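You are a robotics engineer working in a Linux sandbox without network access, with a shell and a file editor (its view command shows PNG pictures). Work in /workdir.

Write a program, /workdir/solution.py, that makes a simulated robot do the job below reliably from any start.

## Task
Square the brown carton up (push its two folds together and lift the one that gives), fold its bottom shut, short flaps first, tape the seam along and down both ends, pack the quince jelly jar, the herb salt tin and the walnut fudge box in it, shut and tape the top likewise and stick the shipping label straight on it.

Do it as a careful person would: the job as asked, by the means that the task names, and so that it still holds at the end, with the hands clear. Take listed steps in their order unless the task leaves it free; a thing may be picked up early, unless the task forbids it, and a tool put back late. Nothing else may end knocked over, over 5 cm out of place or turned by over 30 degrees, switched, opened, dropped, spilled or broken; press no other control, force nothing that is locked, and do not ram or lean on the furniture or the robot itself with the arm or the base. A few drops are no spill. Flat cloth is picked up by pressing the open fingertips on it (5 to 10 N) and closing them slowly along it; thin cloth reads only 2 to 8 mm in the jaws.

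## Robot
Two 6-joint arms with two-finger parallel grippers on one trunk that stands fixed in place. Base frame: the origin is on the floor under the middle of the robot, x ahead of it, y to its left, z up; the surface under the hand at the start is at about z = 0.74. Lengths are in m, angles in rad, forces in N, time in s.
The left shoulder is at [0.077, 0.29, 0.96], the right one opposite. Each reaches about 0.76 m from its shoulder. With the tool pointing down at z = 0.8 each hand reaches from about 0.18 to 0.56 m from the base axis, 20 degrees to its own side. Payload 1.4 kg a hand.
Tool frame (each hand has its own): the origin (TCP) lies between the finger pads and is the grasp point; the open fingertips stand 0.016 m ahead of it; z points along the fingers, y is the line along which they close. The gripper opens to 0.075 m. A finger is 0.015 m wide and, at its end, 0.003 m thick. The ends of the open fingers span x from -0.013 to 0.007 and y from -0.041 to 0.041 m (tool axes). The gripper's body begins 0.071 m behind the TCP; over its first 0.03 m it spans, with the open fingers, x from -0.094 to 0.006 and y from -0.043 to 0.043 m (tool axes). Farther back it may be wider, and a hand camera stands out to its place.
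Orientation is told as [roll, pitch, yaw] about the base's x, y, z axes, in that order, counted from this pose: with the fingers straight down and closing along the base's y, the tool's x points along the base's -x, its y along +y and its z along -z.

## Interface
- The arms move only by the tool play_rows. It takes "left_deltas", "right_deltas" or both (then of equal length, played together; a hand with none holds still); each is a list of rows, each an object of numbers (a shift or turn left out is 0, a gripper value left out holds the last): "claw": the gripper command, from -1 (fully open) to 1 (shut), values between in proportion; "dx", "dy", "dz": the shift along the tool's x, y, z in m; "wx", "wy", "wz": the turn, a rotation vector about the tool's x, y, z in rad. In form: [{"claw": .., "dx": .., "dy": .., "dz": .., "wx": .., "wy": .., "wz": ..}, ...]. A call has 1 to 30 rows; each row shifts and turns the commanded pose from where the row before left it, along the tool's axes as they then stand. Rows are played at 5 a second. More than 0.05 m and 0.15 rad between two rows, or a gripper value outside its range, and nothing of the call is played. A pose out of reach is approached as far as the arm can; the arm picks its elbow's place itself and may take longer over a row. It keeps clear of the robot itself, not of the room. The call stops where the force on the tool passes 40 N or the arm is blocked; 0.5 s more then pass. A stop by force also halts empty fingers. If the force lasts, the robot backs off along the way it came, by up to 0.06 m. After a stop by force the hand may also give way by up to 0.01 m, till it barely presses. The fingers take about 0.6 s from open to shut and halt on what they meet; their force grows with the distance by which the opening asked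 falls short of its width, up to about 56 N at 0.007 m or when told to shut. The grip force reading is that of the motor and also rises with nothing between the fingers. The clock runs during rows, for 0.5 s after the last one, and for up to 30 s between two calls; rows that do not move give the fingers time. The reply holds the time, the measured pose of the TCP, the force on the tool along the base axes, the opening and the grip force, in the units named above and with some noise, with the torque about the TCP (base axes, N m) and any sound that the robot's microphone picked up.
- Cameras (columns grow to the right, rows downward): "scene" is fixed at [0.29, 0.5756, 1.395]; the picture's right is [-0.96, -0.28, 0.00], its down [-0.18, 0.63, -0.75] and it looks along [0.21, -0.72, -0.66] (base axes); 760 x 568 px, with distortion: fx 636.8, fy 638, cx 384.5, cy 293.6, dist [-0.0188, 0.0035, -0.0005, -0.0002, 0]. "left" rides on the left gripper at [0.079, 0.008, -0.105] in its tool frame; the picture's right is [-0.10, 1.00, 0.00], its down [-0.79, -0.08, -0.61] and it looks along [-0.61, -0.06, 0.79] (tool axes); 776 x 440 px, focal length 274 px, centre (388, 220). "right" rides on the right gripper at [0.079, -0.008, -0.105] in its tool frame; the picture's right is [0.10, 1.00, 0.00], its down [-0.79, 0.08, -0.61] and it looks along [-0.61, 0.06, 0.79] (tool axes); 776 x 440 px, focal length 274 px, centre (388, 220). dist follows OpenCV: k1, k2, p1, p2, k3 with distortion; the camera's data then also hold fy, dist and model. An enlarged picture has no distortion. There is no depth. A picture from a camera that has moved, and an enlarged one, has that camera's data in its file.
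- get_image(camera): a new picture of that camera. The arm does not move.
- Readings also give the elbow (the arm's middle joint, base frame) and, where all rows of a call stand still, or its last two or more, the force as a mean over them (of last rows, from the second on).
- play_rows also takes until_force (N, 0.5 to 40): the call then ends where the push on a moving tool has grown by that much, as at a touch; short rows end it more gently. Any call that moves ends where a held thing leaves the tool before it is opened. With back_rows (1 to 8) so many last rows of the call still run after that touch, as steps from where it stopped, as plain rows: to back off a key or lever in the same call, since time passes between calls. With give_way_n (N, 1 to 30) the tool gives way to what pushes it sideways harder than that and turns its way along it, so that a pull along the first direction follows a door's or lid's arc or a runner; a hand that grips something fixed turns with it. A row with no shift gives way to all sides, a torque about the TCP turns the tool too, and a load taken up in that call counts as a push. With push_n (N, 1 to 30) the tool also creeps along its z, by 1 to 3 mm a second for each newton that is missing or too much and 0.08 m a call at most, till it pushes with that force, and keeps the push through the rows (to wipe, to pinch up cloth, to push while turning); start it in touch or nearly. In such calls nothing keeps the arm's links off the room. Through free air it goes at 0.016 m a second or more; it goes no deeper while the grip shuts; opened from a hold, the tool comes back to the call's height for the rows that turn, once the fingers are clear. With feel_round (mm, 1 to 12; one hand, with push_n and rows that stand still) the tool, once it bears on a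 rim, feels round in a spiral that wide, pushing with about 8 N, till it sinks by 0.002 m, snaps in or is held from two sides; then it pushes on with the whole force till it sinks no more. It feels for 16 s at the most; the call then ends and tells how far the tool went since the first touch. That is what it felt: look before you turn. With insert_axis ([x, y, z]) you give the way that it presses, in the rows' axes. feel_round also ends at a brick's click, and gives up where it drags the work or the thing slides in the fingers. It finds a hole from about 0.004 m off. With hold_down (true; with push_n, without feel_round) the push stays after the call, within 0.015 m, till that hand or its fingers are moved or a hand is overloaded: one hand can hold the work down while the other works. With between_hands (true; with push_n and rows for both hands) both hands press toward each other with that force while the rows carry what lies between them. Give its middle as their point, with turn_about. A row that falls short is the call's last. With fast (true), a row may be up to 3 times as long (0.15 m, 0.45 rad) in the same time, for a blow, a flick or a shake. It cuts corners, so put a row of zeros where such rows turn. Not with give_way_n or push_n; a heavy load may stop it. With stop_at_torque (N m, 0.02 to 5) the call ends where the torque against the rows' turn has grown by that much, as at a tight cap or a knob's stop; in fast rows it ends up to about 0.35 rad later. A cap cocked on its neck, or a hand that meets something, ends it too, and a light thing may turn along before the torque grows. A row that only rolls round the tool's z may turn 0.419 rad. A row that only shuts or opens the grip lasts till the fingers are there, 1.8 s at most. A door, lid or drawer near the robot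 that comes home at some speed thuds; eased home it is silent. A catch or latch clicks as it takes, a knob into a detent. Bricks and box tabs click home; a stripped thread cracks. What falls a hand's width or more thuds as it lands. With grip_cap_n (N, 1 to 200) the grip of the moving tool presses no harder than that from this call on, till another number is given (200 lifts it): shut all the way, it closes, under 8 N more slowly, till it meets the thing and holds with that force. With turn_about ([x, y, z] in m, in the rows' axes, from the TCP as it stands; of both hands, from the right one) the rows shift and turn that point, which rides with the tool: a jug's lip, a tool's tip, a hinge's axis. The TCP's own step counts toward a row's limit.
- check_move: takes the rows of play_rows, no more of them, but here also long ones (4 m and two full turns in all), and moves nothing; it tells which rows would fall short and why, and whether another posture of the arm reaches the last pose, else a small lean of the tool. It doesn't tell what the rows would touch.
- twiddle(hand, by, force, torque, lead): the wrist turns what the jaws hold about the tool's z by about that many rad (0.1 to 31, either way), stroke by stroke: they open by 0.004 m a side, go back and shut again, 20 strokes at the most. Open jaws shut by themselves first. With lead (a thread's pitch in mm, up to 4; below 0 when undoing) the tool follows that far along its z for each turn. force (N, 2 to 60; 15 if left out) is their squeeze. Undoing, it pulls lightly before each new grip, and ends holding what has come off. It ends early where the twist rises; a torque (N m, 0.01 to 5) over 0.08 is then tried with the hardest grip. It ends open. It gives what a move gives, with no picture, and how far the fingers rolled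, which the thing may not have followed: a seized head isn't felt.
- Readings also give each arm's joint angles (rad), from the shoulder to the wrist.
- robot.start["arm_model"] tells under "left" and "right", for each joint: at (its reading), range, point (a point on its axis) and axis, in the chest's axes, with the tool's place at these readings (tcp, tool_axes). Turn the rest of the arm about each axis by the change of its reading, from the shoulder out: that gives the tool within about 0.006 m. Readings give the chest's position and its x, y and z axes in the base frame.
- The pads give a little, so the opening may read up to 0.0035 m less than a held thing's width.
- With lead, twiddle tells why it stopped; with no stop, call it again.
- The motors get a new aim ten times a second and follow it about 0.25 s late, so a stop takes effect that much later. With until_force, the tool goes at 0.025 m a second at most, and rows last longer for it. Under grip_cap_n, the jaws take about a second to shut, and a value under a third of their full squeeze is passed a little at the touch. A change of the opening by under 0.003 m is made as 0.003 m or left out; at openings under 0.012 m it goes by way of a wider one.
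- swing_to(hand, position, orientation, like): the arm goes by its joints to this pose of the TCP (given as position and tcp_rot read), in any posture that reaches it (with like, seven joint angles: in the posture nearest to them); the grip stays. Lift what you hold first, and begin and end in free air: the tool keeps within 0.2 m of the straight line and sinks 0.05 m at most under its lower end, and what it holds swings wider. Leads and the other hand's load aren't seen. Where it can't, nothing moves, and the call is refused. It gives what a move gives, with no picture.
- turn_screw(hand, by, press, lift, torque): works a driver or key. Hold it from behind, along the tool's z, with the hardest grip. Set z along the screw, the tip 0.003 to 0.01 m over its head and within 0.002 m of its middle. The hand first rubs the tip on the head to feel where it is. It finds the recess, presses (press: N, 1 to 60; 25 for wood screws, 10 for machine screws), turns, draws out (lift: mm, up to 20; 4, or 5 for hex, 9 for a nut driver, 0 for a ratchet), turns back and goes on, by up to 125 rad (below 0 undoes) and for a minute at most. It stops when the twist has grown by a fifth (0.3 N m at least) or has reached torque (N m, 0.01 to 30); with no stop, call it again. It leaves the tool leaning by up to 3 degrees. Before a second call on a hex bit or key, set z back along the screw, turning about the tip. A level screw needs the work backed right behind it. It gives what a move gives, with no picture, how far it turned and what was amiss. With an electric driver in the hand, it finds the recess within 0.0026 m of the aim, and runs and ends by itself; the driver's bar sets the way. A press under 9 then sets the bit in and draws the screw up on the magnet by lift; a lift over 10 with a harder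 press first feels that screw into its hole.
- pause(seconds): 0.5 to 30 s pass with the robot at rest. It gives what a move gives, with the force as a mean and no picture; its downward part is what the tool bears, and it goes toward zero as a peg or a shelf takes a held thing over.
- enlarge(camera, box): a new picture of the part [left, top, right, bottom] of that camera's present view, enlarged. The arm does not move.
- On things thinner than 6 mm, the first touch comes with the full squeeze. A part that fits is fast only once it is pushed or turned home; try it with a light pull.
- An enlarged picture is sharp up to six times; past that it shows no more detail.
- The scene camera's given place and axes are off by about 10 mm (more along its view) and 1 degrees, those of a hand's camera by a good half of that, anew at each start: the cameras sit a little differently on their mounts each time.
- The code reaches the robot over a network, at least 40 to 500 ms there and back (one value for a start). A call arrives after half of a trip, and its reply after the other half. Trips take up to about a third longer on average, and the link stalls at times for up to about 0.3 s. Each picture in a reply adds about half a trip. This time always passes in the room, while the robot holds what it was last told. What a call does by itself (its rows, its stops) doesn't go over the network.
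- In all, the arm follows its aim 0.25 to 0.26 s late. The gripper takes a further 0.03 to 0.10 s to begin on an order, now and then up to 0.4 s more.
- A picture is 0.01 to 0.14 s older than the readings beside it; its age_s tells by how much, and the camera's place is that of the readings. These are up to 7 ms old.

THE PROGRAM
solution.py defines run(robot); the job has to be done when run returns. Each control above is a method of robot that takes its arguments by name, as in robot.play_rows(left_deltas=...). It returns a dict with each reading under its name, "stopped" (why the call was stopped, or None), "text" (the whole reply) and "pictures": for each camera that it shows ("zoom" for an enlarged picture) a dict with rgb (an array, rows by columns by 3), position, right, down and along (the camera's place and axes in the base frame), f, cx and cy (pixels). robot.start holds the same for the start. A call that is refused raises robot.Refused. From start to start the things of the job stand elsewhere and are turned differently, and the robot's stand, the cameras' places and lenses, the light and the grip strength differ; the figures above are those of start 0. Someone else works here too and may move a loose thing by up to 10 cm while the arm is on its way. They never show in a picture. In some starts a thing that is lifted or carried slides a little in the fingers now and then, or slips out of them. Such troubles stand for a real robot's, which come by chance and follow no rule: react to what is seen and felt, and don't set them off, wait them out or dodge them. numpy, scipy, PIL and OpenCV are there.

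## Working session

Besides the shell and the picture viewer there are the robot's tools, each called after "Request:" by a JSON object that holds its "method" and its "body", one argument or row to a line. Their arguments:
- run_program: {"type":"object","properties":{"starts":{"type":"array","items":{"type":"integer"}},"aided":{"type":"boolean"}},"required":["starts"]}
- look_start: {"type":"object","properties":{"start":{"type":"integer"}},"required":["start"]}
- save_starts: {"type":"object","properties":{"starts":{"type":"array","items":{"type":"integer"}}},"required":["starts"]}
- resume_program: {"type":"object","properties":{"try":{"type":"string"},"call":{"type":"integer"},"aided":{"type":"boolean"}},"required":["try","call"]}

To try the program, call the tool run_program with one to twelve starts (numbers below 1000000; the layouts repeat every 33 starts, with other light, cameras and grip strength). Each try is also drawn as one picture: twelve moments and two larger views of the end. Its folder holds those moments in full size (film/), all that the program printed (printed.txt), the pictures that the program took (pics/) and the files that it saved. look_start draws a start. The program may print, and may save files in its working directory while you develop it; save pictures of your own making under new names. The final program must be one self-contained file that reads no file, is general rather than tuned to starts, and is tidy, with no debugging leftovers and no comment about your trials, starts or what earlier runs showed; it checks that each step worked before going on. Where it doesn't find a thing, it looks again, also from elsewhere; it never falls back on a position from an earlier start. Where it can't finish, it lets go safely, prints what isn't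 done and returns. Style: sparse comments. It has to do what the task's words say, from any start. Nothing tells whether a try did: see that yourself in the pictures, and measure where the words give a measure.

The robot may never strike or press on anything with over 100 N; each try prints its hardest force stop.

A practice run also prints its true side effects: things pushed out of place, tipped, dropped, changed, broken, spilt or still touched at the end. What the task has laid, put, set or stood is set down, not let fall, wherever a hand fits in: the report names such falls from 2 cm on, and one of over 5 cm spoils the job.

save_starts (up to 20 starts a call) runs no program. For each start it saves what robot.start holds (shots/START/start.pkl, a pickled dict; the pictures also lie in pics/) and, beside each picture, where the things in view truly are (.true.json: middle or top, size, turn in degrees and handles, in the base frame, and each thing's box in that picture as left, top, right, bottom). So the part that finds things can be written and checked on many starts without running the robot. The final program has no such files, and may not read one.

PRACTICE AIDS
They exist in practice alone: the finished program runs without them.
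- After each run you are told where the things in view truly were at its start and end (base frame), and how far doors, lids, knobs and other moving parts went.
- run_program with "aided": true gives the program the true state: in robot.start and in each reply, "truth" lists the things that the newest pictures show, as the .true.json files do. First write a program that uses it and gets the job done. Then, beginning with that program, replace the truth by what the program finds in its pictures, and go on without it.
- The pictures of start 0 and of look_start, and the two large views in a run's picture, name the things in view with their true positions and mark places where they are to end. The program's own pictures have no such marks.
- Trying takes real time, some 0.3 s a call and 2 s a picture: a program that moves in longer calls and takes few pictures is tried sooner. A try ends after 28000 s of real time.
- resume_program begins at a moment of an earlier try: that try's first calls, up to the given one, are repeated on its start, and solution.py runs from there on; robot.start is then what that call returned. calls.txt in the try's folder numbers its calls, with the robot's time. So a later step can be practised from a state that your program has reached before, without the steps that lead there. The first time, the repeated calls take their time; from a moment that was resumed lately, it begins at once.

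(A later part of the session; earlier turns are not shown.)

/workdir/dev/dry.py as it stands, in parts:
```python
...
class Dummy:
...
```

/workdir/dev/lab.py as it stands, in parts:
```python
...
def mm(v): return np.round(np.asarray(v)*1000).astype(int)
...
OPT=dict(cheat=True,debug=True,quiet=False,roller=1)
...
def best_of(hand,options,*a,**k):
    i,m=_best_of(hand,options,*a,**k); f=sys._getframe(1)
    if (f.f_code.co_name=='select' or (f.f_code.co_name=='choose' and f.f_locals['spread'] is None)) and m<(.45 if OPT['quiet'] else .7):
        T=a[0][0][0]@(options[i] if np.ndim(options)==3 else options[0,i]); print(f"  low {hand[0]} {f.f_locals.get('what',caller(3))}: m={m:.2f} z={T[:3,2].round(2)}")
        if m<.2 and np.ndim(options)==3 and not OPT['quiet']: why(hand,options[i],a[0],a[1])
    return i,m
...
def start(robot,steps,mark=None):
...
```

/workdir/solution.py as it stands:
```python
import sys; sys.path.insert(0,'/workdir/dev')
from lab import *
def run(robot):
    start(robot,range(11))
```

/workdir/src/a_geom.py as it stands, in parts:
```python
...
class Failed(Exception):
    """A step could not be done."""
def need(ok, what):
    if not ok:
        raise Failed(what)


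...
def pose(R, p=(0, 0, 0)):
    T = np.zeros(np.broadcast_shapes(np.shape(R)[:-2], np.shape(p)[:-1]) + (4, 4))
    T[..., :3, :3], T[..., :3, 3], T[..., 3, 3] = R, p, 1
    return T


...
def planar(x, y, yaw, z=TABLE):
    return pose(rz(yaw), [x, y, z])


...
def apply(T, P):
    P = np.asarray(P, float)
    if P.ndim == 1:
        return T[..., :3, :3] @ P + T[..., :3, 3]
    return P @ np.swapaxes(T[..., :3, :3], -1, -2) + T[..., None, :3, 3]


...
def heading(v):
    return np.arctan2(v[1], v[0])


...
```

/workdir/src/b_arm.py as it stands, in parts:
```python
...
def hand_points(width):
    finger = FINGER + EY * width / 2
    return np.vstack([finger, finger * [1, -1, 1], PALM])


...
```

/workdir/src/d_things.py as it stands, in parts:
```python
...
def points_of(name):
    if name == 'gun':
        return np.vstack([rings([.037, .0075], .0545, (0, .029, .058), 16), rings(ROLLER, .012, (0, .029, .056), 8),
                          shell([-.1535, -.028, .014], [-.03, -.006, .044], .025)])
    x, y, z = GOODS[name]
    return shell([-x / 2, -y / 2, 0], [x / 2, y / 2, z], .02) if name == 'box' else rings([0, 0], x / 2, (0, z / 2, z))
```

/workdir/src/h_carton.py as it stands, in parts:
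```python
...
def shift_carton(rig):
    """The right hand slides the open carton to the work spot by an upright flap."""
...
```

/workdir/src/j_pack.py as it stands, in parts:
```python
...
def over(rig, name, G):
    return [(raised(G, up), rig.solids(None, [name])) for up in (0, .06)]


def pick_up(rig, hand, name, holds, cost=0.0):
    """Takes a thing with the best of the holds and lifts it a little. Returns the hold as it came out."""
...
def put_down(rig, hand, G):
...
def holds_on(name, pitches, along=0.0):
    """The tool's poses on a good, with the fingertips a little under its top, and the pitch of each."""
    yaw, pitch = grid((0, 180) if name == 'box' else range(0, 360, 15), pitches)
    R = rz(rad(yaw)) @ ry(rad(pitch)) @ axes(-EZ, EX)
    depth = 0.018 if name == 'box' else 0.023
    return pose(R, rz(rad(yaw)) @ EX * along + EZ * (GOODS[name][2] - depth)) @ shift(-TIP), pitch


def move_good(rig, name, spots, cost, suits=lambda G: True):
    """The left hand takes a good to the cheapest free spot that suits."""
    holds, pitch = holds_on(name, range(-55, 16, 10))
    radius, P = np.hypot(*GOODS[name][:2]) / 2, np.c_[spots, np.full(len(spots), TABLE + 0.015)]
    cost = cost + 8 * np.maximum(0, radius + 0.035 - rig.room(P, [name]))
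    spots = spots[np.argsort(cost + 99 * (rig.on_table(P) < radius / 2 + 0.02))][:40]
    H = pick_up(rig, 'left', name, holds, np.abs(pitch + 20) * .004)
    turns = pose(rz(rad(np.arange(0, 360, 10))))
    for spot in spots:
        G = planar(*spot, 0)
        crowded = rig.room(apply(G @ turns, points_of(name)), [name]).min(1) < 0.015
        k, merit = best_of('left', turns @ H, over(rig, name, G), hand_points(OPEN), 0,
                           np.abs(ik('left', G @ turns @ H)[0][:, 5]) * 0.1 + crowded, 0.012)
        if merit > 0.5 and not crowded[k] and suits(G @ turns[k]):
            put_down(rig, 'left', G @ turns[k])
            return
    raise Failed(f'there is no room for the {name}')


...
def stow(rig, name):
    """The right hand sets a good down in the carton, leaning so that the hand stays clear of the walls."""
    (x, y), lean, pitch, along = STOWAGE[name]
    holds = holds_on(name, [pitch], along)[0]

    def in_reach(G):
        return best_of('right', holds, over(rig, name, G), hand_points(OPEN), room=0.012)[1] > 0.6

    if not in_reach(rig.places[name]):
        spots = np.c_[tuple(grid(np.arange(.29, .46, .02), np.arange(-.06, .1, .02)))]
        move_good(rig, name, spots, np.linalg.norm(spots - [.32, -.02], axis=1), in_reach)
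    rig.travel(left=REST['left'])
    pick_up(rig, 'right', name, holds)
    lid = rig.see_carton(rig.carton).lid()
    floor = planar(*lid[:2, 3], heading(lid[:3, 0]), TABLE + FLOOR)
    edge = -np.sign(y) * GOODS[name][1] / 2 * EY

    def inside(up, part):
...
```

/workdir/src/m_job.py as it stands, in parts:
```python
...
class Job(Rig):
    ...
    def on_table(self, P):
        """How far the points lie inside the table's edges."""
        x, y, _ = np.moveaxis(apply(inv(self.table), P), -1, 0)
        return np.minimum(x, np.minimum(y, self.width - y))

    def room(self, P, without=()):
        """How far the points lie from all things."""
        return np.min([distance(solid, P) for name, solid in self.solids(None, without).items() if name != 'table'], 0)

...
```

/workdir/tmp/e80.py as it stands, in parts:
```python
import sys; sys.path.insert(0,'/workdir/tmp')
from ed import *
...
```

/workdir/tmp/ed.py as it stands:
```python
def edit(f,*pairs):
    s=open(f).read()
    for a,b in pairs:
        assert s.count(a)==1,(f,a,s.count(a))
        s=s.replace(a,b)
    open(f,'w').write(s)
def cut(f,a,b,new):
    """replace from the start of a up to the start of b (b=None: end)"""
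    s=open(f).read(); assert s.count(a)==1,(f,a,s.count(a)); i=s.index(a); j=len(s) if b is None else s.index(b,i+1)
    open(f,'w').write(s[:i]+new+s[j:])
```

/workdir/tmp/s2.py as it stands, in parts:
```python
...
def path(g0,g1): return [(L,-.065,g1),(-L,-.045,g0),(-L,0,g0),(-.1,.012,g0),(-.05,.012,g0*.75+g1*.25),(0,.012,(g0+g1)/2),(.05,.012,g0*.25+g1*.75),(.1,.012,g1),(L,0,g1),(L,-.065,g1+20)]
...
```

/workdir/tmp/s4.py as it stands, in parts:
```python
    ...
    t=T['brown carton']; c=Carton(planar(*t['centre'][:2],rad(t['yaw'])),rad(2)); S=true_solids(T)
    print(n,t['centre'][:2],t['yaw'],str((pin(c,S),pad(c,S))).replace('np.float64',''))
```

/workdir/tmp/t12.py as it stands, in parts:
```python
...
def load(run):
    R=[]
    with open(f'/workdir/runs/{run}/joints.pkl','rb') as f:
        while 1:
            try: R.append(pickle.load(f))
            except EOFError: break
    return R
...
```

```bash
cd /workdir && cat > tmp/t20.py <<'EOF'
import sys,os; os.environ['DRY']='1'; sys.path.insert(0,'/workdir/dev')
from dry import Dummy
from lab import *
OPT['quiet']=True
for n in map(int,sys.argv[1:]):
    g=start(Dummy(n),range(6)); shift_carton(g)
    print(n,{k:(mm(v[:2,3]),round(deg(heading(v[:3,0])))) for k,v in g.places.items()},'table',mm(g.table[:2,3]),deg(heading(g.table[:3,0])).round())
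    name='box'; (x,y),lean,pitch,along=STOWAGE[name]; holds=holds_on(name,[pitch],along)[0]
    for y in np.arange(.1,-.11,-.02):
        row=''
        for x in np.arange(.27,.5,.02):
            P=np.array([[x,y,TABLE+.015]]); ms=[best_of('right',holds,over(g,name,planar(x,y,rad(a))),hand_points(OPEN),room=.012)[1] for a in range(0,180,20)]
            row+=f"{max(ms):5.2f}@{np.argmax(ms)*20:<3}{'T' if g.on_table(P)[0]<.05 else ' '}{g.room(P,[name])[0]*1000:3.0f}|"
        print(f'{y:5.2f}',row)
EOF
python tmp/t20.py 16 29 2>&1 | grep -v "low "
```

```text
16 {'box': (array([325,  97]), 109), 'jar': (array([449,  20]), -95), 'tin': (array([415, 137]), -98), 'gun': (array([ 360, -660]), 30), 'label': (array([553,  39]), -19)} table [ 303 -870] 0.0
 0.10  1.00@0  T116| 1.00@140T104| 1.00@140T 85| 1.00@140T 67| 1.00@160T 49| 0.00@120  32| 0.00@120  19| 0.00@120  11|-0.00@160  14|-0.19@100  25|-0.55@100  40|-0.90@0    57|
 0.08  1.00@0  T116| 1.00@0  T111| 1.00@120T 93| 1.00@140T 76| 0.98@160T 60| 0.00@120  47| 0.00@120  36| 0.57@120  31| 0.00@120  33| 0.00@160  33|-0.15@100  37|-0.67@100  46|
 0.06  1.00@0  T116| 1.00@0  T121| 1.00@0  T104| 1.00@120T 89| 1.00@120T 75| 0.78@160  62| 0.27@140  44| 0.42@140  29| 0.47@120  17| 0.01@100  13| 0.00@100  18|-0.29@160  30|
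 0.04  1.00@0  T116| 1.00@0  T132| 1.00@0  T113| 1.00@100T 94| 1.00@120T 74| 1.00@140  54| 0.80@140  35| 0.46@160  17| 0.28@140   1| 0.12@100   0| 0.00@100   2| 0.00@100  19|
 0.02  1.00@0  T116| 1.00@0  T132| 1.00@0  T112| 1.00@0  T 92| 1.00@100T 72| 1.00@140  52| 0.67@0    32| 0.37@160  12| 0.26@160   0| 0.82@140   0| 0.06@160   0| 0.00@100  14|
-0.00  1.00@0  T116| 1.00@0  T133| 1.00@0  T113| 1.00@80 T 94| 1.00@100T 74| 0.50@160  54| 0.68@20   35| 0.25@20   17| 0.00@80    1| 0.12@120   0| 0.72@140   2| 0.00@100  19|
-0.02  1.00@0  T116| 1.00@0  T135| 1.00@0  T118| 1.00@20 T 99| 0.84@20 T 80| 0.22@140  62| 0.27@40   44| 0.00@0    29| 0.06@60   17| 0.00@100  13| 0.29@120  18| 0.00@120  30|
-0.04  1.00@0  T116| 1.00@0  T123| 1.00@20 T109| 1.00@40 T 94| 0.52@140T 80| 0.07@40   66| 0.06@140  52| 0.00@20   38| 0.00@0    25| 0.08@100  22| 0.00@100  32| 0.00@120  46|
-0.06  1.00@0  T116| 1.00@20 T109| 1.00@40 T 94| 0.93@40 T 80| 0.23@60 T 66| 0.33@140  52| 0.27@140  38| 0.00@60   24| 0.00@40   10| 0.00@0     4| 0.00@80   18| 0.00@100  32|
-0.08  1.00@40 T109| 1.00@40 T 94| 1.00@60 T 80| 0.74@80 T 66| 0.33@140T 52| 0.27@140  38| 0.21@140  24| 0.00@80   10| 0.00@100   1| 0.00@40    7| 0.00@0     4| 0.00@80   18|
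-0.10  1.00@40 T 94| 1.00@60 T 80| 0.86@80 T 66| 0.33@140T 52| 0.27@140T 38| 0.21@140  24| 0.00@80   10| 0.00@100   1|-0.26@80    8|-0.19@80    8| 0.00@40    7| 0.00@80    4|
29 {'box': (array([318, 101]), -73), 'jar': (array([428,  45]), -84), 'tin': (array([423, 160]), -108), 'gun': (array([ 360, -660]), 30), 'label': (array([546, 116]), 2)} table [ 287 -853] 0.0
 0.10  1.00@0  T116| 1.00@140T120| 1.00@140T102| 1.00@140T 85| 1.00@160  68| 0.29@160  53| 0.00@120  40| 0.00@120  31|-0.00@160  28|-0.19@100  32|-0.55@100  42|-0.90@0    34|
 0.08  1.00@0  T116| 1.00@0  T115| 1.00@120T 96| 1.00@140T 77| 1.00@140  58| 0.97@140  41| 0.74@160  25| 0.72@120  12| 0.00@120   8| 0.00@160  14|-0.15@100  28|-0.67@100  35|
 0.06  1.00@0  T116| 1.00@0  T112| 1.00@100T 92| 1.00@120T 72| 1.00@120  52| 1.00@140  33| 0.66@160  14| 0.48@140   0| 0.11@120   0| 0.00@100   0| 0.00@100  18|-0.29@160  37|
 0.04  1.00@0  T116| 1.00@0  T111| 1.00@0  T 91| 1.00@120T 71| 1.00@140  51| 0.69@160  31| 0.25@0    11| 0.00@100   0| 0.66@140   0| 0.25@160   0| 0.07@160  15| 0.00@100  35|
 0.02  1.00@0  T116| 1.00@0  T113| 1.00@80 T 94| 1.00@100T 74| 0.79@140  55| 0.62@20   36| 0.18@40   18| 0.00@0     4| 0.00@100   0| 0.47@140   6| 0.23@140  22| 0.00@100  40|
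-0.00  1.00@0  T116| 1.00@0  T118| 1.00@20 T 99| 1.00@100T 81| 0.63@160  63| 0.66@40   46| 0.07@40   32| 0.24@60   21| 0.16@100  18| 0.29@120  23| 0.33@140  35| 0.41@140  50|
-0.02  1.00@0  T116| 1.00@0  T126| 1.00@20 T108| 1.00@100T 91| 0.98@40   75| 0.20@40   60| 0.34@60   48| 0.00@0    40| 0.10@100  38| 0.00@100  42| 0.29@120  48| 0.00@120  60|
-0.04  1.00@0  T116| 1.00@0  T123| 1.00@20 T109| 1.00@40 T 94| 0.52@140  80| 0.31@60   66| 0.06@140  52| 0.04@160  38| 0.00@0    25| 0.08@100  22| 0.00@100  32| 0.00@120  46|
-0.06  1.00@0  T116| 1.00@20 T109| 1.00@40 T 94| 1.00@60 T 80| 0.31@60   66| 0.33@140  52| 0.27@140  38| 0.06@140  24| 0.00@40   10| 0.10@100   4| 0.00@80   18| 0.00@100  32|
-0.08  1.00@40 T109| 1.00@40 T 94| 1.00@60 T 80| 0.74@80 T 66| 0.33@140  52| 0.27@140  38| 0.21@140  24| 0.00@80   10| 0.00@100   1| 0.00@40    7| 0.00@0     4| 0.00@80   18|
-0.10  1.00@40 T 94| 1.00@60 T 80| 0.86@80 T 66| 0.33@140T 52| 0.27@140  38| 0.21@140  24| 0.00@80   10| 0.00@100   1|-0.26@80    8|-0.19@80    8| 0.00@40    7| 0.00@80    4|
```

```bash
cd /workdir && cat > tmp/e81.py <<'EOF'
import sys; sys.path.insert(0,'/workdir/tmp')
from ed import *
cut('src/j_pack.py',"    spots = spots[np.argsort(cost + 99","    raise Failed(f'there is no room for the {name}')",
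"""    spots = spots[np.argsort(cost + 99 * (rig.on_table(P) < 0.035))][:40]
    H = pick_up(rig, 'left', name, holds, np.abs(pitch + 20) * .004)
    turns = pose(rz(rad(np.arange(0, 360, 10))))
    for spot in spots:
        G = planar(*spot, 0)
        P, (q, margin) = apply(G @ turns, points_of(name)), ik('left', G @ turns @ H)
        good = (rig.room(P, [name]).min(1) > 0.015) & (rig.on_table(P).min(1) > 0) & (margin > 0.15)
        good[good] = [suits(G @ turn) for turn in turns[good]]
        k, merit = best_of('left', turns @ H, over(rig, name, G), hand_points(OPEN), 0, abs(q[:, 5]) * 0.1 + ~good, 0.012)
        if merit > 0.5 and good[k]:
            put_down(rig, 'left', G @ turns[k])
            return
""")
EOF
python tmp/e81.py; SKIP="low l square,low l fold,low r fold,low l bend,gun[ 360 -660]30,low r take the gun" timeout 570 python tmp/dall.py "range(7)" 16 29 0 5 22 32 4 28 2>&1 | cut -c1-260
```

```text
16 (10s,445s): box[350  20]; jar[350 -20]; tin[350 -20]
29 (11s,447s): box[330 -20]; jar[330 -20]; tin[330 -20]
0 (9s,324s): gun[ 380 -660]30; [153 324s] HITCH there is no room for the box; EXC ^^^^^^^^^^^^^^; File "/workdir/src/m_job.py", line 152, in persist; rig.debug('HITCH ' + reason); ~~~~~~~~~^^^^^^^^^^^^^^^^^^^; File "/workdir/dev/lab.py", line 132, in debug; if
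5 (35s,364s): gun[ 400 -660]10; jar[430 260]; slide[23  7]-20; [170 364s] HITCH there is no room for the box; EXC ^^^^^^^^^^^^^^; File "/workdir/src/m_job.py", line 152, in persist; rig.debug('HITCH ' + reason); ~~~~~~~~~^^^^^^^^^^^^^^^^^^^; File "/workdir/dev
22 (29s,502s): box[370 180]; jar[550 220]; slide[-14  35]-10; box[370   0]; jar[370 -20]; tin[370 -20]
32 (11s,468s): gun[ 380 -660]30; box[390  80]; box[390  40]; jar[390   0]; tin[390   0]
4 (13s,508s): gun[ 360 -700]0; jar[550 100]; box[370 180]; slide[12  1]-10; box[370   0]; jar[370 -20]; tin[370 -20]
28 (13s,493s): gun[ 380 -660]30; jar[550 220]; slide[12  3]-10; box[390   0]; jar[390   0]; tin[390   0]
```

```bash
cd /workdir && python tmp/t20.py 0 5 2>&1 | grep -v "low " | cut -c1-190
```

```text
0 {'box': (array([373, 190]), 99), 'jar': (array([470,  96]), -117), 'tin': (array([494, 234]), -77), 'gun': (array([ 380, -660]), 30), 'label': (array([607, 147]), 11)} table [ 339 -770] 0.
 0.10  1.00@0  T116| 1.00@140T135| 1.00@140T133| 1.00@140T113| 1.00@160T 93| 0.93@160T 73| 0.74@160  53| 0.38@160  33|-0.00@160  13|-0.19@100   0|-0.55@100   0|-0.90@0     0|
 0.08  1.00@0  T116| 1.00@0  T135| 1.00@120T134| 1.00@140T114| 1.00@140T 94| 0.97@140T 74| 0.74@160  55| 0.63@160  35| 0.00@120  16| 0.00@160   0|-0.15@100   0|-0.67@100   0|
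 0.06  1.00@0  T116| 1.00@0  T135| 1.00@0  T137| 1.00@0  T118| 1.00@120T 98| 1.00@140T 79| 0.71@140  61| 0.51@160  43| 0.00@120  27| 0.00@100  14| 0.09@100   9|-0.29@160  14|
 0.04  1.00@0  T116| 1.00@0  T135| 1.00@0  T143| 1.00@0  T124| 1.00@100T105| 1.00@120T 88| 0.98@140  71| 0.41@160  55| 0.04@100  42| 0.12@100  32| 0.19@100  29| 0.07@100  32|
 0.02  1.00@0  T116| 1.00@0  T135| 1.00@0  T150| 1.00@0  T132| 1.00@80 T115| 1.00@100T 99| 0.77@140  83| 0.88@140  70| 0.17@160  59| 0.10@140  52| 0.00@100  49| 0.00@100  52|
-0.00  1.00@0  T116| 1.00@0  T135| 1.00@0  T137| 1.00@0  T123| 1.00@20 T109| 0.90@60 T 94| 0.65@60   81| 0.45@140  70| 1.00@140  63| 0.07@140  62| 0.00@120  66| 0.00@100  71|
-0.02  1.00@0  T116| 1.00@0  T135| 1.00@0  T123| 1.00@20 T109| 1.00@40 T 94| 1.00@40 T 80| 0.34@60   66| 0.63@60   53| 0.44@140  44| 0.52@140  42| 0.20@120  48| 0.16@120  60|
-0.04  1.00@0  T116| 1.00@0  T123| 1.00@20 T109| 1.00@40 T 94| 1.00@40 T 80| 0.31@60 T 66| 0.21@100  52| 0.16@120  38| 0.27@140  25| 0.24@80   22| 0.00@100  32| 0.00@120  46|
-0.06  1.00@0  T116| 1.00@20 T109| 1.00@40 T 94| 1.00@60 T 80| 0.31@60 T 66| 0.33@140T 52| 0.27@140  38| 0.13@120  24| 0.04@120  10| 0.10@100   4| 0.10@80   18| 0.00@100  32|
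-0.08  1.00@40 T109| 1.00@40 T 94| 1.00@60 T 80| 0.74@80 T 66| 0.33@140T 52| 0.27@140T 38| 0.21@140  24| 0.00@80   10| 0.00@100   1| 0.00@40    7| 0.00@0     4| 0.00@80   18|
-0.10  1.00@40 T 94| 1.00@60 T 80| 0.86@80 T 66| 0.33@140T 52| 0.27@140T 38| 0.21@140T 24| 0.00@80   10| 0.00@100   1|-0.26@80    8|-0.19@80    8| 0.00@40    7| 0.00@80    4|
5 {'box': (array([391, 123]), -75), 'jar': (array([430, 260]), 100), 'tin': (array([509, 181]), -92), 'gun': (array([ 400, -660]), 10), 'label': (array([624, 106]), -12)} table [ 364 -858] 0
 0.10  1.00@0  T116| 1.00@140T135| 1.00@140T154| 1.00@140T162| 1.00@140T152| 0.93@160T135| 0.76@120T118| 0.38@160T102|-0.00@160  87|-0.19@100  74|-0.55@100  64|-0.90@0    57|
 0.08  1.00@0  T116| 1.00@0  T135| 1.00@120T154| 1.00@140T173| 1.00@140T162| 1.00@140T146| 0.86@120T130| 0.73@120T115| 0.51@160 102| 0.10@160  91|-0.15@100  82|-0.67@100  77|
 0.06  1.00@0  T116| 1.00@0  T135| 1.00@0  T154| 1.00@0  T165| 1.00@120T153| 1.00@140T141| 1.00@140T132| 1.00@120T126| 0.64@120 119| 0.34@160 109| 0.16@160 101|-0.29@160  96|
 0.04  1.00@0  T116| 1.00@0  T135| 1.00@0  T154| 1.00@0  T151| 1.00@100T137| 1.00@120T125| 1.00@120T114| 1.00@140T107| 0.86@140 103| 0.42@140 102| 0.19@100 105| 0.07@160 106|
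 0.02  1.00@0  T116| 1.00@0  T135| 1.00@0  T151| 1.00@0  T137| 1.00@0  T123| 1.00@100T109| 0.77@140T 97| 1.00@140T 88| 1.00@140  83| 0.90@140  82| 0.44@140  85| 0.00@100  93|
-0.00  1.00@0  T116| 1.00@0  T135| 1.00@0  T137| 1.00@0  T123| 1.00@20 T109| 1.00@80 T 94| 0.85@80 T 81| 0.45@140T 70| 1.00@140  63| 1.00@140  62| 0.88@140  66| 0.41@140  76|
-0.02  1.00@0  T116| 1.00@0  T135| 1.00@0  T123| 1.00@20 T109| 1.00@40 T 94| 1.00@40 T 80| 0.34@60 T 66| 0.63@60 T 53| 0.44@140  44| 0.52@140  42| 0.29@120  48| 0.16@120  60|
-0.04  1.00@0  T116| 1.00@0  T123| 1.00@20 T109| 1.00@40 T 94| 1.00@40 T 80| 0.31@60 T 66| 0.21@100T 52| 0.16@120T 38| 0.27@140  25| 0.24@80   22| 0.00@100  32| 0.00@120  46|
-0.06  1.00@0  T116| 1.00@20 T109| 1.00@40 T 94| 1.00@60 T 80| 0.31@60 T 66| 0.33@140T 52| 0.27@140T 38| 0.13@120T 24| 0.04@120  10| 0.10@100   4| 0.10@80   18| 0.00@100  32|
-0.08  1.00@40 T109| 1.00@40 T 94| 1.00@60 T 80| 0.74@80 T 66| 0.33@140T 52| 0.27@140T 38| 0.21@140T 24| 0.00@80 T 10| 0.00@100   1| 0.00@40    7| 0.00@0     4| 0.00@80   18|
-0.10  1.00@40 T 94| 1.00@60 T 80| 0.86@80 T 66| 0.33@140T 52| 0.27@140T 38| 0.21@140T 24| 0.00@80 T 10| 0.00@100T  1|-0.26@80    8|-0.19@80    8| 0.00@40    7| 0.00@80    4|
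```

```bash
cd /workdir && python - <<'EOF'
import sys; sys.path.insert(0,'/workdir/tmp')
from ed import *
edit('src/j_pack.py',("    spots = spots[np.argsort(cost + 99 * (rig.on_table(P) < 0.035))][:40]\n",
"    spots = spots[np.argsort(cost + np.interp(rig.on_table(P), [.036, .038, .055], [99, .1, 0]))][:40]\n"),
("""        P, (q, margin) = apply(G @ turns, points_of(name)), ik('left', G @ turns @ H)
        good = (rig.room(P, [name]).min(1) > 0.015) & (rig.on_table(P).min(1) > 0) & (margin > 0.15)
""","""        q, margin = ik('left', G @ turns @ H)
        good = (rig.room(apply(G @ turns, points_of(name)), [name]).min(1) > 0.015) & (margin > 0.15)
"""))
EOF
SKIP="low l square,low l fold,low r fold,low l bend,gun[ 360 -660]30,low r take the gun" timeout 570 python tmp/dall.py "range(7)" 16 29 0 5 22 32 4 28 2>&1 | cut -c1-260
```

```text
16 (9s,446s): box[350 -20]; CLOSE pick_up 28 {'r:jar ': 2}; jar[370 -20]; tin[370 -20]
29 (10s,445s): box[330 -40]; jar[350 -20]; tin[350 -20]
0 (10s,455s): gun[ 380 -660]30; box[310 -20]; jar[390   0]; tin[390   0]
5 (34s,494s): gun[ 400 -660]10; jar[430 260]; slide[23  7]-20; box[310 -20]; jar[430  20]; tin[430  20]
22 (26s,500s): box[390 220]; jar[550 220]; slide[-14  35]-10; box[390  20]; jar[390   0]; tin[390   0]
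32 (10s,466s): gun[ 380 -660]30; box[390  80]; box[390  20]; jar[390   0]; tin[390   0]
4 (12s,506s): gun[ 360 -700]0; jar[550 100]; box[370 180]; slide[12  1]-10; box[370   0]; jar[370 -20]; tin[370 -20]
28 (12s,493s): gun[ 380 -660]30; jar[550 220]; slide[12  3]-10; box[390   0]; jar[390   0]; tin[390   0]
```

```bash
cd /workdir && grep -h "found box" runs/07*/printed.txt | cut -c1-170; ls -d runs/07*; python - <<'EOF'
import pickle,numpy as np,sys
sys.path.insert(0,'/workdir/dev')
from lab import *
L=pickle.load(open('/workdir/dev/layouts.pkl','rb'))
for n in range(33):
    l=L[n]; T=l['table'][0]; x=lambda P:mm(apply(inv(T),P)[0])
    C=l['carton']; cs=apply(C,[[-.105,-.126,0],[.25,-.126,0],[.25,.126,0],[-.105,.126,0]])
    print(n,mm(T[:2,3]),deg(heading(T[:3,0])).round(),'box',x(l['box'][:3,3]),'carton min',mm(apply(inv(T),cs)[:,0].min()),'gun',x(l['gun'][:3,3]),'edge at y=0',mm(T[0,3]-np.tan(heading(T[:3,0]))*(0-T[1,3])))
EOF
```

```text
  found box [1 0] jar [ 1 -1] tin [1 0] gun [1 1] label [ 1 -2] table [ 256 -880] 0.0 1.26 2
  found box [-288  739] jar [-96 537] tin [-35 823] gun [ -72 -519] label [180 631] table [ 289 -725] 0.0 1.24 3
  found box [ 2 -1] jar [ 1 -1] tin [ 2 -2] gun [-3  0] label [-2 -2] table [ 168 -805] -4.0 1.25 2
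  found box [-287  731] jar [-94 537] tin [-35 822] gun [ -72 -518] label [180 632] table [ 289 -725] 0.0 1.24 3
  found box [ 2 -1] jar [ 2 -2] tin [ 1 -2] gun [-3  0] label [-2 -2] table [ 197 -827] -1.0 1.26 1
  found box [-1 -1] jar [ 0 -1] tin [ 3 -1] gun [-2  2] label [ 0 -3] table [ 295 -791] 0.0 1.26 4
runs/070_start3
runs/071_start3
runs/072_start3
runs/073_start3
runs/074_start10
runs/074_start23
runs/074_start24
runs/074_start3
runs/075_start3
runs/076_start0
runs/076_start7
runs/077_start0
runs/077_start7
runs/078_start7
runs/079_start0
0 [ 339 -770] 0.0 box 34 carton min 30 gun 164 edge at y=0 339
1 [ 230 -739] 0.0 box 48 carton min 11 gun 156 edge at y=0 230
2 [ 245 -855] 0.0 box 120 carton min 49 gun 306 edge at y=0 245
3 [ 255 -839] 0.0 box 62 carton min 64 gun 209 edge at y=0 255
4 [ 316 -898] 0.0 box 9 carton min 30 gun 136 edge at y=0 316
5 [ 364 -858] 0.0 box 27 carton min -3 gun 188 edge at y=0 364
6 [ 299 -686] 0.0 box 87 carton min -4 gun 200 edge at y=0 299
7 [ 219 -831] 0.0 box 90 carton min 7 gun 232 edge at y=0 219
8 [ 262 -664] 0.0 box 65 carton min 15 gun 200 edge at y=0 262
9 [ 300 -773] 0.0 box 39 carton min 18 gun 147 edge at y=0 300
10 [ 190 -813] 0.0 box 108 carton min 41 gun 189 edge at y=0 190
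11 [ 251 -819] 0.0 box 18 carton min -3 gun 194 edge at y=0 251
12 [ 287 -829] 0.0 box 55 carton min 58 gun 148 edge at y=0 287
13 [ 217 -812] 0.0 box 106 carton min -3 gun 248 edge at y=0 217
14 [ 262 -746] 0.0 box 79 carton min 32 gun 194 edge at y=0 262
15 [ 266 -794] 0.0 box 140 carton min -1 gun 200 edge at y=0 266
16 [ 303 -870] 0.0 box 22 carton min 38 gun 200 edge at y=0 303
17 [ 304 -849] 0.0 box 15 carton min 22 gun 200 edge at y=0 304
18 [ 232 -885] 0.0 box 61 carton min 43 gun 195 edge at y=0 232
19 [ 281 -733] 0.0 box 50 carton min 55 gun 239 edge at y=0 281
20 [ 243 -769] 0.0 box 94 carton min 49 gun 242 edge at y=0 243
21 [ 262 -686] 0.0 box 65 carton min -3 gun 194 edge at y=0 262
22 [ 323 -791] 0.0 box 61 carton min -6 gun 213 edge at y=0 323
23 [ 331 -780] 0.0 box 101 carton min 15 gun 221 edge at y=0 331
24 [-128 -529] -43.0 box 28 carton min -102 gun 202 edge at y=0 365
25 [ 292 -714] 0.0 box 40 carton min -8 gun 233 edge at y=0 292
26 [ 235 -729] 0.0 box 107 carton min 3 gun 200 edge at y=0 235
27 [ 306 -689] 0.0 box 93 carton min 64 gun 218 edge at y=0 306
28 [ 337 -783] 0.0 box 32 carton min 11 gun 121 edge at y=0 337
29 [ 287 -853] 0.0 box 31 carton min 46 gun 239 edge at y=0 287
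30 [ 276 -827] 0.0 box 118 carton min 20 gun 267 edge at y=0 276
31 [ 293 -862] 0.0 box 51 carton min 15 gun 150 edge at y=0 293
32 [ 338 -841] 0.0 box 24 carton min 49 gun 164 edge at y=0 338
```

```bash
cd /workdir && python - <<'EOF'
import sys; sys.path.insert(0,'/workdir/tmp')
from ed import *
edit('src/j_pack.py',("    spots = spots[np.argsort(cost + np.interp(rig.on_table(P), [.036, .038, .055], [99, .1, 0]))][:40]\n",
"    inside = rig.on_table(P)\n    spots = spots[inside > 0.036][np.argsort((cost + 5 * np.maximum(0, 0.055 - inside))[inside > 0.036])][:60]\n"),
("np.arange(.29, .46, .02), np.arange(-.06, .1, .02)","np.arange(.29, .48, .02), np.arange(-.06, .11, .02)"))
EOF
SKIP="low l square,low l fold,low r fold,low l bend,gun[ 360 -660]30,low r take the gun" timeout 570 python tmp/dall.py "range(7)" 16 29 0 5 22 32 4 28 2>&1 | cut -c1-260
```

```text
16 (9s,446s): box[350 -20]; CLOSE pick_up 28 {'r:jar ': 2}; jar[370 -20]; tin[370 -20]
29 (10s,445s): box[330 -40]; jar[350 -20]; tin[350 -20]
0 (8s,324s): gun[ 380 -660]30; [153 324s] HITCH there is no room for the box; EXC ^^^^^^^^^^^^^^; File "/workdir/src/m_job.py", line 152, in persist; rig.debug('HITCH ' + reason); ~~~~~~~~~^^^^^^^^^^^^^^^^^^^; File "/workdir/dev/lab.py", line 132, in debug; if
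5 (31s,364s): gun[ 400 -660]10; jar[430 260]; slide[23  7]-20; [170 364s] HITCH there is no room for the box; EXC ^^^^^^^^^^^^^^; File "/workdir/src/m_job.py", line 152, in persist; rig.debug('HITCH ' + reason); ~~~~~~~~~^^^^^^^^^^^^^^^^^^^; File "/workdir/dev
22 (26s,500s): box[390 220]; jar[550 220]; slide[-14  35]-10; box[390  20]; jar[390   0]; tin[390   0]
32 (9s,466s): gun[ 380 -660]30; box[390  80]; box[390  20]; jar[390   0]; tin[390   0]
4 (12s,506s): gun[ 360 -700]0; jar[550 100]; box[370 180]; slide[12  1]-10; box[370   0]; jar[370 -20]; tin[370 -20]
28 (12s,493s): gun[ 380 -660]30; jar[550 220]; slide[12  3]-10; box[390   0]; jar[390   0]; tin[390   0]
```

```bash
cd /workdir && cat > tmp/t21.py <<'EOF'
import sys,os; os.environ['DRY']='1'; sys.path.insert(0,'/workdir/dev')
from dry import Dummy
from lab import *
OPT['quiet']=True
for n in map(int,sys.argv[1:]):
    g=start(Dummy(n),range(6)); shift_carton(g)
    name='box'; (x,y),lean,pitch,along=STOWAGE[name]; rh=holds_on(name,[pitch],along)[0]
    holds,pitch=holds_on(name,range(-55,16,10)); G0=g.places[name]
    print(n,'pick',[(p,round(best_of('left',h[None],over(g,name,G0),hand_points(OPEN),room=.012)[1],2)) for h,p in zip(holds,pitch)])
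    for spot in ((.39,.04),(.41,.02),(.43,.02),(.43,0)):
        print(spot)
        for a in range(100,181,10):
            G=planar(*spot,rad(a)+np.pi*(heading(G0[:3,0])<0))
            print('  ',a,'right %.2f'%best_of('right',rh,over(g,name,G),hand_points(OPEN),room=.012)[1],'room',mm(g.room(apply(G,points_of(name)),[name]).min()),'left',np.array([best_of('left',h[None],over(g,name,G),hand_points(OPEN),room=.012)[1] for h in holds]).round(1))
EOF
python tmp/t21.py 5 2>&1 | grep -v "low " | sed 's/np.float64//g;s/np.int64//g' | cut -c1-330
```

```text
5 pick [((-55), (-0.55)), ((-45), (0.0)), ((-35), (0.0)), ((-25), (-0.05)), ((-15), (-0.22)), ((-5), (-0.43)), ((5), (-0.67)), ((15), (-0.95)), ((-55), (-2.07)), ((-45), (-1.7)), ((-35), (-0.6)), ((-25), (-0.12)), ((-15), (1.0)), ((-5), (1.0)), ((5), (1.0)), ((15), (1.0))]
(0.39, 0.04)
   100 right 0.45 room 55 left [-0.7 -0.5 -0.5 -0.5 -0.7 -0.8 -1.  -1.2 -3.1 -2.2 -1.4 -1.  -2.  -2.5  0.3  1. ]
   110 right 0.72 room 60 left [-1.6 -1.4 -1.3 -1.3 -1.3 -1.5 -1.6 -1.8 -3.6 -2.7 -1.7 -1.1 -0.1 -2.4  0.4  1. ]
   120 right 1.00 room 59 left [-2.3 -2.1 -2.  -2.  -2.  -2.1 -2.2 -2.4 -3.9 -3.  -2.1 -1.1 -0.5 -1.7  0.6  1. ]
   130 right 1.00 room 56 left [-2.9 -2.8 -2.8 -2.7 -2.8 -2.8 -2.9 -2.9 -4.2 -3.3 -2.3 -1.2 -0.8 -0.7  0.9  1. ]
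   140 right 1.00 room 54 left [-3.5 -3.5 -3.5 -3.5 -3.5 -3.5 -3.5 -3.5 -4.3 -3.4 -2.4 -1.3 -0.8  0.1  1.   1. ]
   150 right 1.00 room 55 left [-3.1 -3.1 -3.  -3.  -3.  -3.  -3.1 -3.1 -4.2 -3.3 -2.3 -1.3 -0.8  0.   0.5  1. ]
   160 right 0.77 room 60 left [-2.5 -2.4 -2.3 -2.3 -2.3 -2.4 -2.5 -2.6 -4.  -3.1 -2.2 -1.2 -0.7  0.9  1.   1. ]
   170 right 0.49 room 68 left [-1.8 -1.6 -1.5 -1.5 -1.6 -1.7 -1.8 -2.  -3.7 -2.8 -1.9 -1.1 -0.2  1.   1.   1. ]
   180 right 0.25 room 77 left [-1.  -0.8 -0.8 -0.8 -0.9 -1.  -1.2 -1.4 -3.3 -2.4 -1.5 -1.   0.1  1.   1.   1. ]
(0.41, 0.02)
   100 right 0.17 room 32 left [-0.9 -0.7 -0.6 -0.6 -0.7 -0.9 -1.  -1.3 -4.  -3.1 -2.2 -1.3 -0.6 -2.6 -0.8  1. ]
   110 right 0.02 room 33 left [-1.7 -1.5 -1.4 -1.4 -1.4 -1.5 -1.7 -1.8 -4.5 -3.6 -2.7 -1.7 -0.7 -2.4 -0.5  1. ]
   120 right 0.07 room 34 left [-2.4 -2.2 -2.1 -2.1 -2.1 -2.2 -2.3 -2.4 -4.9 -4.  -3.  -2.  -0.9 -1.7 -0.2  1. ]
   130 right 0.42 room 28 left [-3.  -2.9 -2.8 -2.8 -2.8 -2.8 -2.9 -3.  -5.1 -4.2 -3.2 -2.2 -1.  -0.7  0.   0.7]
   140 right 1.00 room 28 left [-3.5 -3.5 -3.5 -3.5 -3.5 -3.5 -3.5 -3.5 -5.2 -4.3 -3.3 -2.2 -1.1  0.   0.   0. ]
   150 right 0.97 room 33 left [-3.1 -3.  -3.  -3.  -3.  -3.  -3.1 -3.1 -5.1 -4.2 -3.2 -2.2 -1.   0.   0.   0.2]
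   160 right 0.37 room 40 left [-2.5 -2.4 -2.3 -2.3 -2.3 -2.4 -2.4 -2.6 -4.9 -4.1 -3.1 -2.  -0.9  0.3  0.2  0.2]
   170 right 0.39 room 50 left [-1.9 -1.7 -1.6 -1.5 -1.6 -1.7 -1.8 -2.  -4.6 -3.7 -2.8 -1.8 -0.7  0.5  1.   1. ]
   180 right 0.16 room 57 left [-1.1 -0.9 -0.8 -0.8 -0.9 -1.  -1.2 -1.4 -4.1 -3.3 -2.4 -1.4 -0.7  0.7  1.   1. ]
(0.43, 0.02)
   100 right 0.00 room 28 left [-0.8 -0.6 -0.5 -0.6 -0.6 -0.8 -1.  -1.2 -4.4 -3.6 -2.7 -1.8 -0.8 -2.1  0.   0.9]
   110 right 0.37 room 27 left [-1.6 -1.4 -1.3 -1.3 -1.3 -1.4 -1.6 -1.8 -4.9 -4.1 -3.1 -2.2 -1.1 -0.1  0.   0.8]
   120 right 0.29 room 23 left [-2.3 -2.1 -2.  -2.  -2.  -2.1 -2.2 -2.3 -5.3 -4.5 -3.5 -2.5 -1.3 -0.3  0.   0.3]
   130 right 1.00 room 24 left [-2.9 -2.8 -2.7 -2.7 -2.7 -2.7 -2.8 -2.9 -5.6 -4.7 -3.7 -2.7 -1.5 -0.3  0.   0. ]
   140 right 1.00 room 29 left [-3.5 -3.4 -3.4 -3.4 -3.4 -3.4 -3.4 -3.4 -5.7 -4.8 -3.8 -2.8 -1.6 -0.3  0.   0. ]
   150 right 0.86 room 38 left [-3.2 -3.2 -3.1 -3.1 -3.1 -3.1 -3.2 -3.2 -5.7 -4.8 -3.8 -2.7 -1.6 -0.3  0.1  0.1]
   160 right 0.26 room 47 left [-2.7 -2.5 -2.4 -2.4 -2.4 -2.5 -2.5 -2.6 -5.5 -4.6 -3.6 -2.6 -1.4 -0.3  0.8  0.8]
   170 right -0.22 room 53 left [-2.  -1.8 -1.7 -1.7 -1.7 -1.8 -1.9 -2.1 -5.2 -4.3 -3.4 -2.4 -1.3 -0.3  1.   1. ]
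   180 right -0.35 room 57 left [-1.3 -1.1 -1.  -1.  -1.  -1.2 -1.3 -1.5 -4.7 -3.9 -3.  -2.  -1.   0.1  1.   1. ]
(0.43, 0)
   100 right 0.16 room 8 left [-1.  -0.8 -0.7 -0.7 -0.8 -0.9 -1.1 -1.3 -4.9 -4.1 -3.2 -2.2 -1.2 -0.3 -0.8  0. ]
   110 right 0.05 room 11 left [-1.8 -1.6 -1.4 -1.4 -1.5 -1.6 -1.7 -1.9 -5.4 -4.6 -3.6 -2.6 -1.6 -0.4 -0.5  0. ]
   120 right 0.08 room 5 left [-2.4 -2.3 -2.2 -2.1 -2.2 -2.2 -2.3 -2.4 -5.8 -4.9 -4.  -2.9 -1.8 -0.6 -0.2  0. ]
   130 right 0.42 room 4 left [-3.  -2.9 -2.9 -2.8 -2.8 -2.9 -2.9 -3.  -6.  -5.1 -4.2 -3.1 -1.9 -0.7  0.   0. ]
   140 right 1.00 room 12 left [-3.6 -3.5 -3.5 -3.5 -3.5 -3.5 -3.5 -3.6 -6.1 -5.2 -4.2 -3.2 -2.  -0.7  0.   0. ]
   150 right 0.76 room 22 left [-3.1 -3.  -3.  -3.  -3.  -3.  -3.  -3.1 -6.1 -5.2 -4.2 -3.1 -1.9 -0.7  0.   0. ]
   160 right 0.16 room 28 left [-2.6 -2.4 -2.3 -2.3 -2.3 -2.3 -2.4 -2.5 -5.9 -5.  -4.  -3.  -1.8 -0.6  0.   0. ]
   170 right 0.00 room 34 left [-1.9 -1.7 -1.6 -1.6 -1.6 -1.7 -1.8 -2.  -5.5 -4.6 -3.7 -2.7 -1.6 -0.4  0.   0. ]
   180 right -0.07 room 37 left [-1.2 -1.  -0.9 -0.9 -0.9 -1.  -1.2 -1.4 -5.  -4.2 -3.3 -2.3 -1.3 -0.3  0.   0. ]
```

```bash
cd /workdir && python - <<'EOF'
import sys; sys.path.insert(0,'/workdir/tmp')
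from ed import *
edit('src/j_pack.py',("holds_on(name, range(-55, 16, 10))","holds_on(name, range(-45, 36, 10))"),
("""    H = pick_up(rig, 'left', name, holds, np.abs(pitch + 20) * .004)
    turns = pose(rz(rad(np.arange(0, 360, 10))))
""","""    need(len(spots), f'there is no room for the {name}')
    turns = pose(rz(rad(np.arange(0, 360, 10))))
    reach = np.mean([ik('left', planar(*spot, 0) @ turns[::3, None] @ holds)[1] > 0.3 for spot in spots[:20]], (0, 1))
    H = pick_up(rig, 'left', name, holds, abs(abs(pitch) - 20) * .008 - reach)
"""))
EOF
SKIP="low l square,low l fold,low r fold,low l bend,gun[ 360 -660]30,low r take the gun" timeout 570 python tmp/dall.py "range(7)" 16 29 0 5 22 32 4 28 11 15 2>&1 | cut -c1-260
```

```text
16 (9s,443s): box[350 -20]; CLOSE pick_up 28 {'r:jar ': 2}; jar[370 -20]; tin[370 -20]
29 (10s,443s): box[330 -40]; jar[350 -20]; tin[350 -20]
0 (10s,448s): gun[ 380 -660]30; box[390  20]; jar[390   0]; tin[390   0]
5 (35s,485s): gun[ 400 -660]10; jar[430 260]; slide[23  7]-20; box[430  40]; jar[430  20]; tin[430  20]
22 (28s,495s): box[390 220]; jar[550 220]; slide[-14  35]-10; box[390  20]; jar[390   0]; tin[390   0]
32 (11s,465s): gun[ 380 -660]30; box[390  80]; box[390  20]; jar[390   0]; tin[390   0]
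4 (12s,490s): gun[ 360 -700]0; jar[550 100]; box[370 180]; slide[12  1]-10; box[370   0]; jar[370 -20]; tin[370 -20]
28 (13s,477s): gun[ 380 -660]30; jar[550 220]; slide[12  3]-10; box[390  20]; jar[390   0]; tin[390   0]
11 (43s,474s): jar[330 260]; slide[48 37]-20; low l take the box: m=0.20; CLOSE pick_up 26 {'l:jar ': 2}; box[310 -20]; jar[310 -20]; tin[310 -20]
15 (12s,477s): box[370 180]; jar[550 240]; box[330 -20]; jar[330 -20]; tin[330 -20]
```

Request:
{"method": "run_program", "body": {
  "starts": [5],
  "aided": true
}}

```text
start 5: the program ran to its end; ended at 1483 s after 780 calls; force stops 0; side effects: none; picture: runs/080_start5/film.png
truly, at the start (base frame, m): brown carton middle [0.521, -0.193, 0.742], turned -63.0 degrees; quince jelly jar middle [0.48, 0.084, 0.777], turned -100.0 degrees; brown carton inside top [0.479, -0.214, 0.816], turned -63.0 degrees; herb salt tin middle [0.509, 0.181, 0.77], turned -92.0 degrees; walnut fudge box middle [0.391, 0.123, 0.758], turned -75.0 degrees; shipping label middle [0.624, 0.106, 0.815], turned -102.0 degrees; brown carton left bottom flap middle [0.429, -0.202, 0.748], turned to 0.0 degrees (shut 90.0, open 0.0); brown carton front bottom flap middle [0.441, -0.233, 0.742], turned to 0.0 degrees (shut 90.0, open 0.0); brown carton left wall middle [0.506, -0.164, 0.748], turned to 2.0 degrees (shut 90.0, open 0.0); brown carton back bottom flap middle [0.506, -0.363, 0.751], turned to 0.0 degrees (shut 90.0, open 0.0); brown carton left top flap middle [0.583, -0.125, 0.748], turned to 0.0 degrees (shut 90.0, open 0.0); brown carton front top flap middle [0.601, -0.152, 0.742], turned to 0.0 degrees (shut 90.0, open 0.0); brown carton back wall middle [0.586, -0.322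, 0.751], turned to 178.0 degrees (shut 90.0, open 0.0); brown carton back top flap middle [0.667, -0.282, 0.751], turned to 0.0 degrees (shut 90.0, open 0.0); red tape gun middle [0.552, -0.523, 0.769], turned 23.0 degrees
truly, at the end (base frame, m): brown carton middle [0.412, -0.239, 0.795], turned 135.0 degrees; walnut fudge box middle [0.483, -0.155, 0.765], turned 134.0 degrees; shipping label middle [0.493, -0.16, 0.85], turned -137.0 degrees; brown carton front top flap middle [0.438, -0.212, 0.848], turned to 90.2 degrees (shut 90.0, open 0.0); brown carton right top flap middle [0.414, -0.135, 0.844], turned to 90.0 degrees (shut 90.0, open 0.0); brown carton right wall middle [0.387, -0.11, 0.795], turned to 88.9 degrees (shut 90.0, open 0.0); brown carton back top flap middle [0.489, -0.157, 0.848], turned to 90.3 degrees (shut 90.0, open 0.0); brown carton left top flap middle [0.513, -0.234, 0.844], turned to 90.0 degrees (shut 90.0, open 0.0); brown carton right bottom flap middle [0.414, -0.135, 0.745], turned to 89.7 degrees (shut 90.0, open 0.0); brown carton left wall middle [0.539, -0.26, 0.795], turned to 88.9 degrees (shut 90.0, open 0.0); brown carton back wall middle [0.515, -0.131, 0.795], turned to 91.1 degrees (shut 90.0, open 0.0)
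truly, parts that move: brown carton left bottom flap turns from 90 (shut) to 0 (open) degrees: 0 at the start, 0 to 147.8 on the way, 89.7 at the end; brown carton front bottom flap turns from 90 (shut) to 0 (open) degrees: 0 at the start, -23.4 to 90.3 on the way, 90 at the end; brown carton left wall turns from 90 (shut) to 0 (open) degrees: 2 at the start, 2 to 135 on the way, 88.9 at the end; brown carton back bottom flap turns from 90 (shut) to 0 (open) degrees: 0 at the start, -12.7 to 90.3 on the way, 90 at the end; brown carton left top flap turns from 90 (shut) to 0 (open) degrees: 0 at the start, -1 to 139.9 on the way, 90 at the end; brown carton front top flap turns from 90 (shut) to 0 (open) degrees: 0 at the start, -1.5 to 90.3 on the way, 90.2 at the end; brown carton back wall turns from 90 (shut) to 0 (open) degrees: 178 at the start, 45 to 178 on the way, 91.1 at the end; brown carton back top flap turns from 90 (shut) to 0 (open) degrees: 0 at the start, -2.3 to 90.3 on the way, 90.3 at the end
81 [120.5  -9.   36.   -1.   -0.3] at [118   3 -12] w 21.8 F [ 1.  0. -2.] 
  TEXT 682 heard: rip
   682 [120.5  -9.   36.   -5.5  -0.5] at [118   1  -7] w 21.8 F [ 5. -1. -1.] 
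  TEXT 683 heard: rip
   683 [120.5 -22.   31.   -5.5  -0.8] at [117   4 -24] w 21.8 F [ 5. -0. -2.] 
   684 [120.5 -33.   30.   -5.5  -0.8] at [118   4 -32] w 21.8 F [ 4. -0. -2.] 
  TEXT 685 heard: rip
   685 [120.5 -43.   30.   -5.5  -0.8] at [118   4 -39] w 21.8 F [ 6. -0. -1.] 
   686 [120.5 -46.   38.   -4.5  -0.3] at [118   0 -42] w 21.8 F [ 6. -1. -4.] 
   687 [120.5 -46.   44.   -4.5  -0.3] at [118   2 -45] w 21.8 F [ 7. -3. -5.] 
  TEXT 688 heard: snap
   688 [120.5 -46.   50.   -4.5  -0.3] at [117   4 -46] w 21.8 F [ 6.  3. -6.] 
   689 [120.5 -46.   50.    0.    0. ] at [118   3 -46] w 21.8 F [ 1. -0. -7.] 
   690 [145.5 -46.   50.    0.    0. ] at [148   1 -48] w 21.8 F [-3.  4. -4.] 
[691 1315s] (cut) [ 463 -189  795] yaw=134 up=-1.00 wall=91.1 bb=90 fb=90 lb=90 rb=90 l:[ 59 -56   2] e=[1 6 2] r:[146  -2 -48] e=[ 2  1 -2]
[694 1318s] (lifted) [ 463 -189  795] yaw=134 up=-1.00 wall=91.1 bb=90 fb=90 lb=90 rb=90 l:[ 56 -59  41] e=[-2  3 11] r:[147  -3 -46] e=[2 0 0]
[696 1324s] (left gone) [ 463 -189  795] yaw=134 up=-1.00 wall=91.1 bb=90 fb=90 lb=90 rb=90 l:[ 487 -148  263] e=[ 1  0 -2] r:[147  -4 -46] e=[ 3 -1  0]
[703 1341s] put_down gun at [ 348 -663] moved [1 3] err [0.8 2.1] 1.0 tilt 0 1
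[708 1350s] taped [ 463 -189  795] yaw=134 up=-1.00 wall=91.1 bb=90 fb=90 lb=90 rb=90 | err=[-0.1  2.3 -0.3] rot=[ 0. -0.  0.] wall+1.0  sl:0.49/2.3 slr:0.55/1.9 
  tape sl 1.0
  tape slr 1.0
  tape slr 1.0
MARK s8 call 713
[718 1368s] stick_label [ 463 -189  795] yaw=134 up=-1.00 wall=91.1 bb=90 fb=90 lb=90 rb=90 | err=[-0.5  2.3 -0.3] rot=[ 0.  -0.   0.2] wall+0.6  sl:0.48/2.3 slr:0.55/1.9 
[721 1377s] take_label label at [625  98] moved [-3  2] err [-4.3 -0.1] 0.7 tilt 0 1
  label sl [-1.9  4.2  0.3 -0.9  6.3  8.1] 0.64 [2.  2.8 3.2] true [ 0  4 -5] -5.4 28
[731 1392s] stick_label [ 463 -189  795] yaw=134 up=-1.00 wall=91.1 bb=90 fb=90 lb=90 rb=90 | err=[ 1.4 -0.5 -0.3] rot=[ 0.  -0.  -0.3] wall+0.8  sl:0.72/2.3 
  label slr [ 3.7 -1.1 -1.5 -0.   0.  -0. ] 0.57 [0.7 0.7 1. ] true [ 2 -1  1] -2.0 0
  label slrr [ 3.4 -1.  -1.4 -0.   0.  -0. ] 0.65 [0.6 0.6 0.9] true [ 2 -1  1] -2.0 0
MARK s9 call 766
[768 1461s] pick_up gun at [ 359 -660] moved [11  3] err [11.5  5. ] -0.1 tilt 0 1
[779 1478s] put_down gun at [ 547 -531] moved [-6 -4] err [6.7 0.5] 0.6 tilt 0 1
MARK s10 call 780
```

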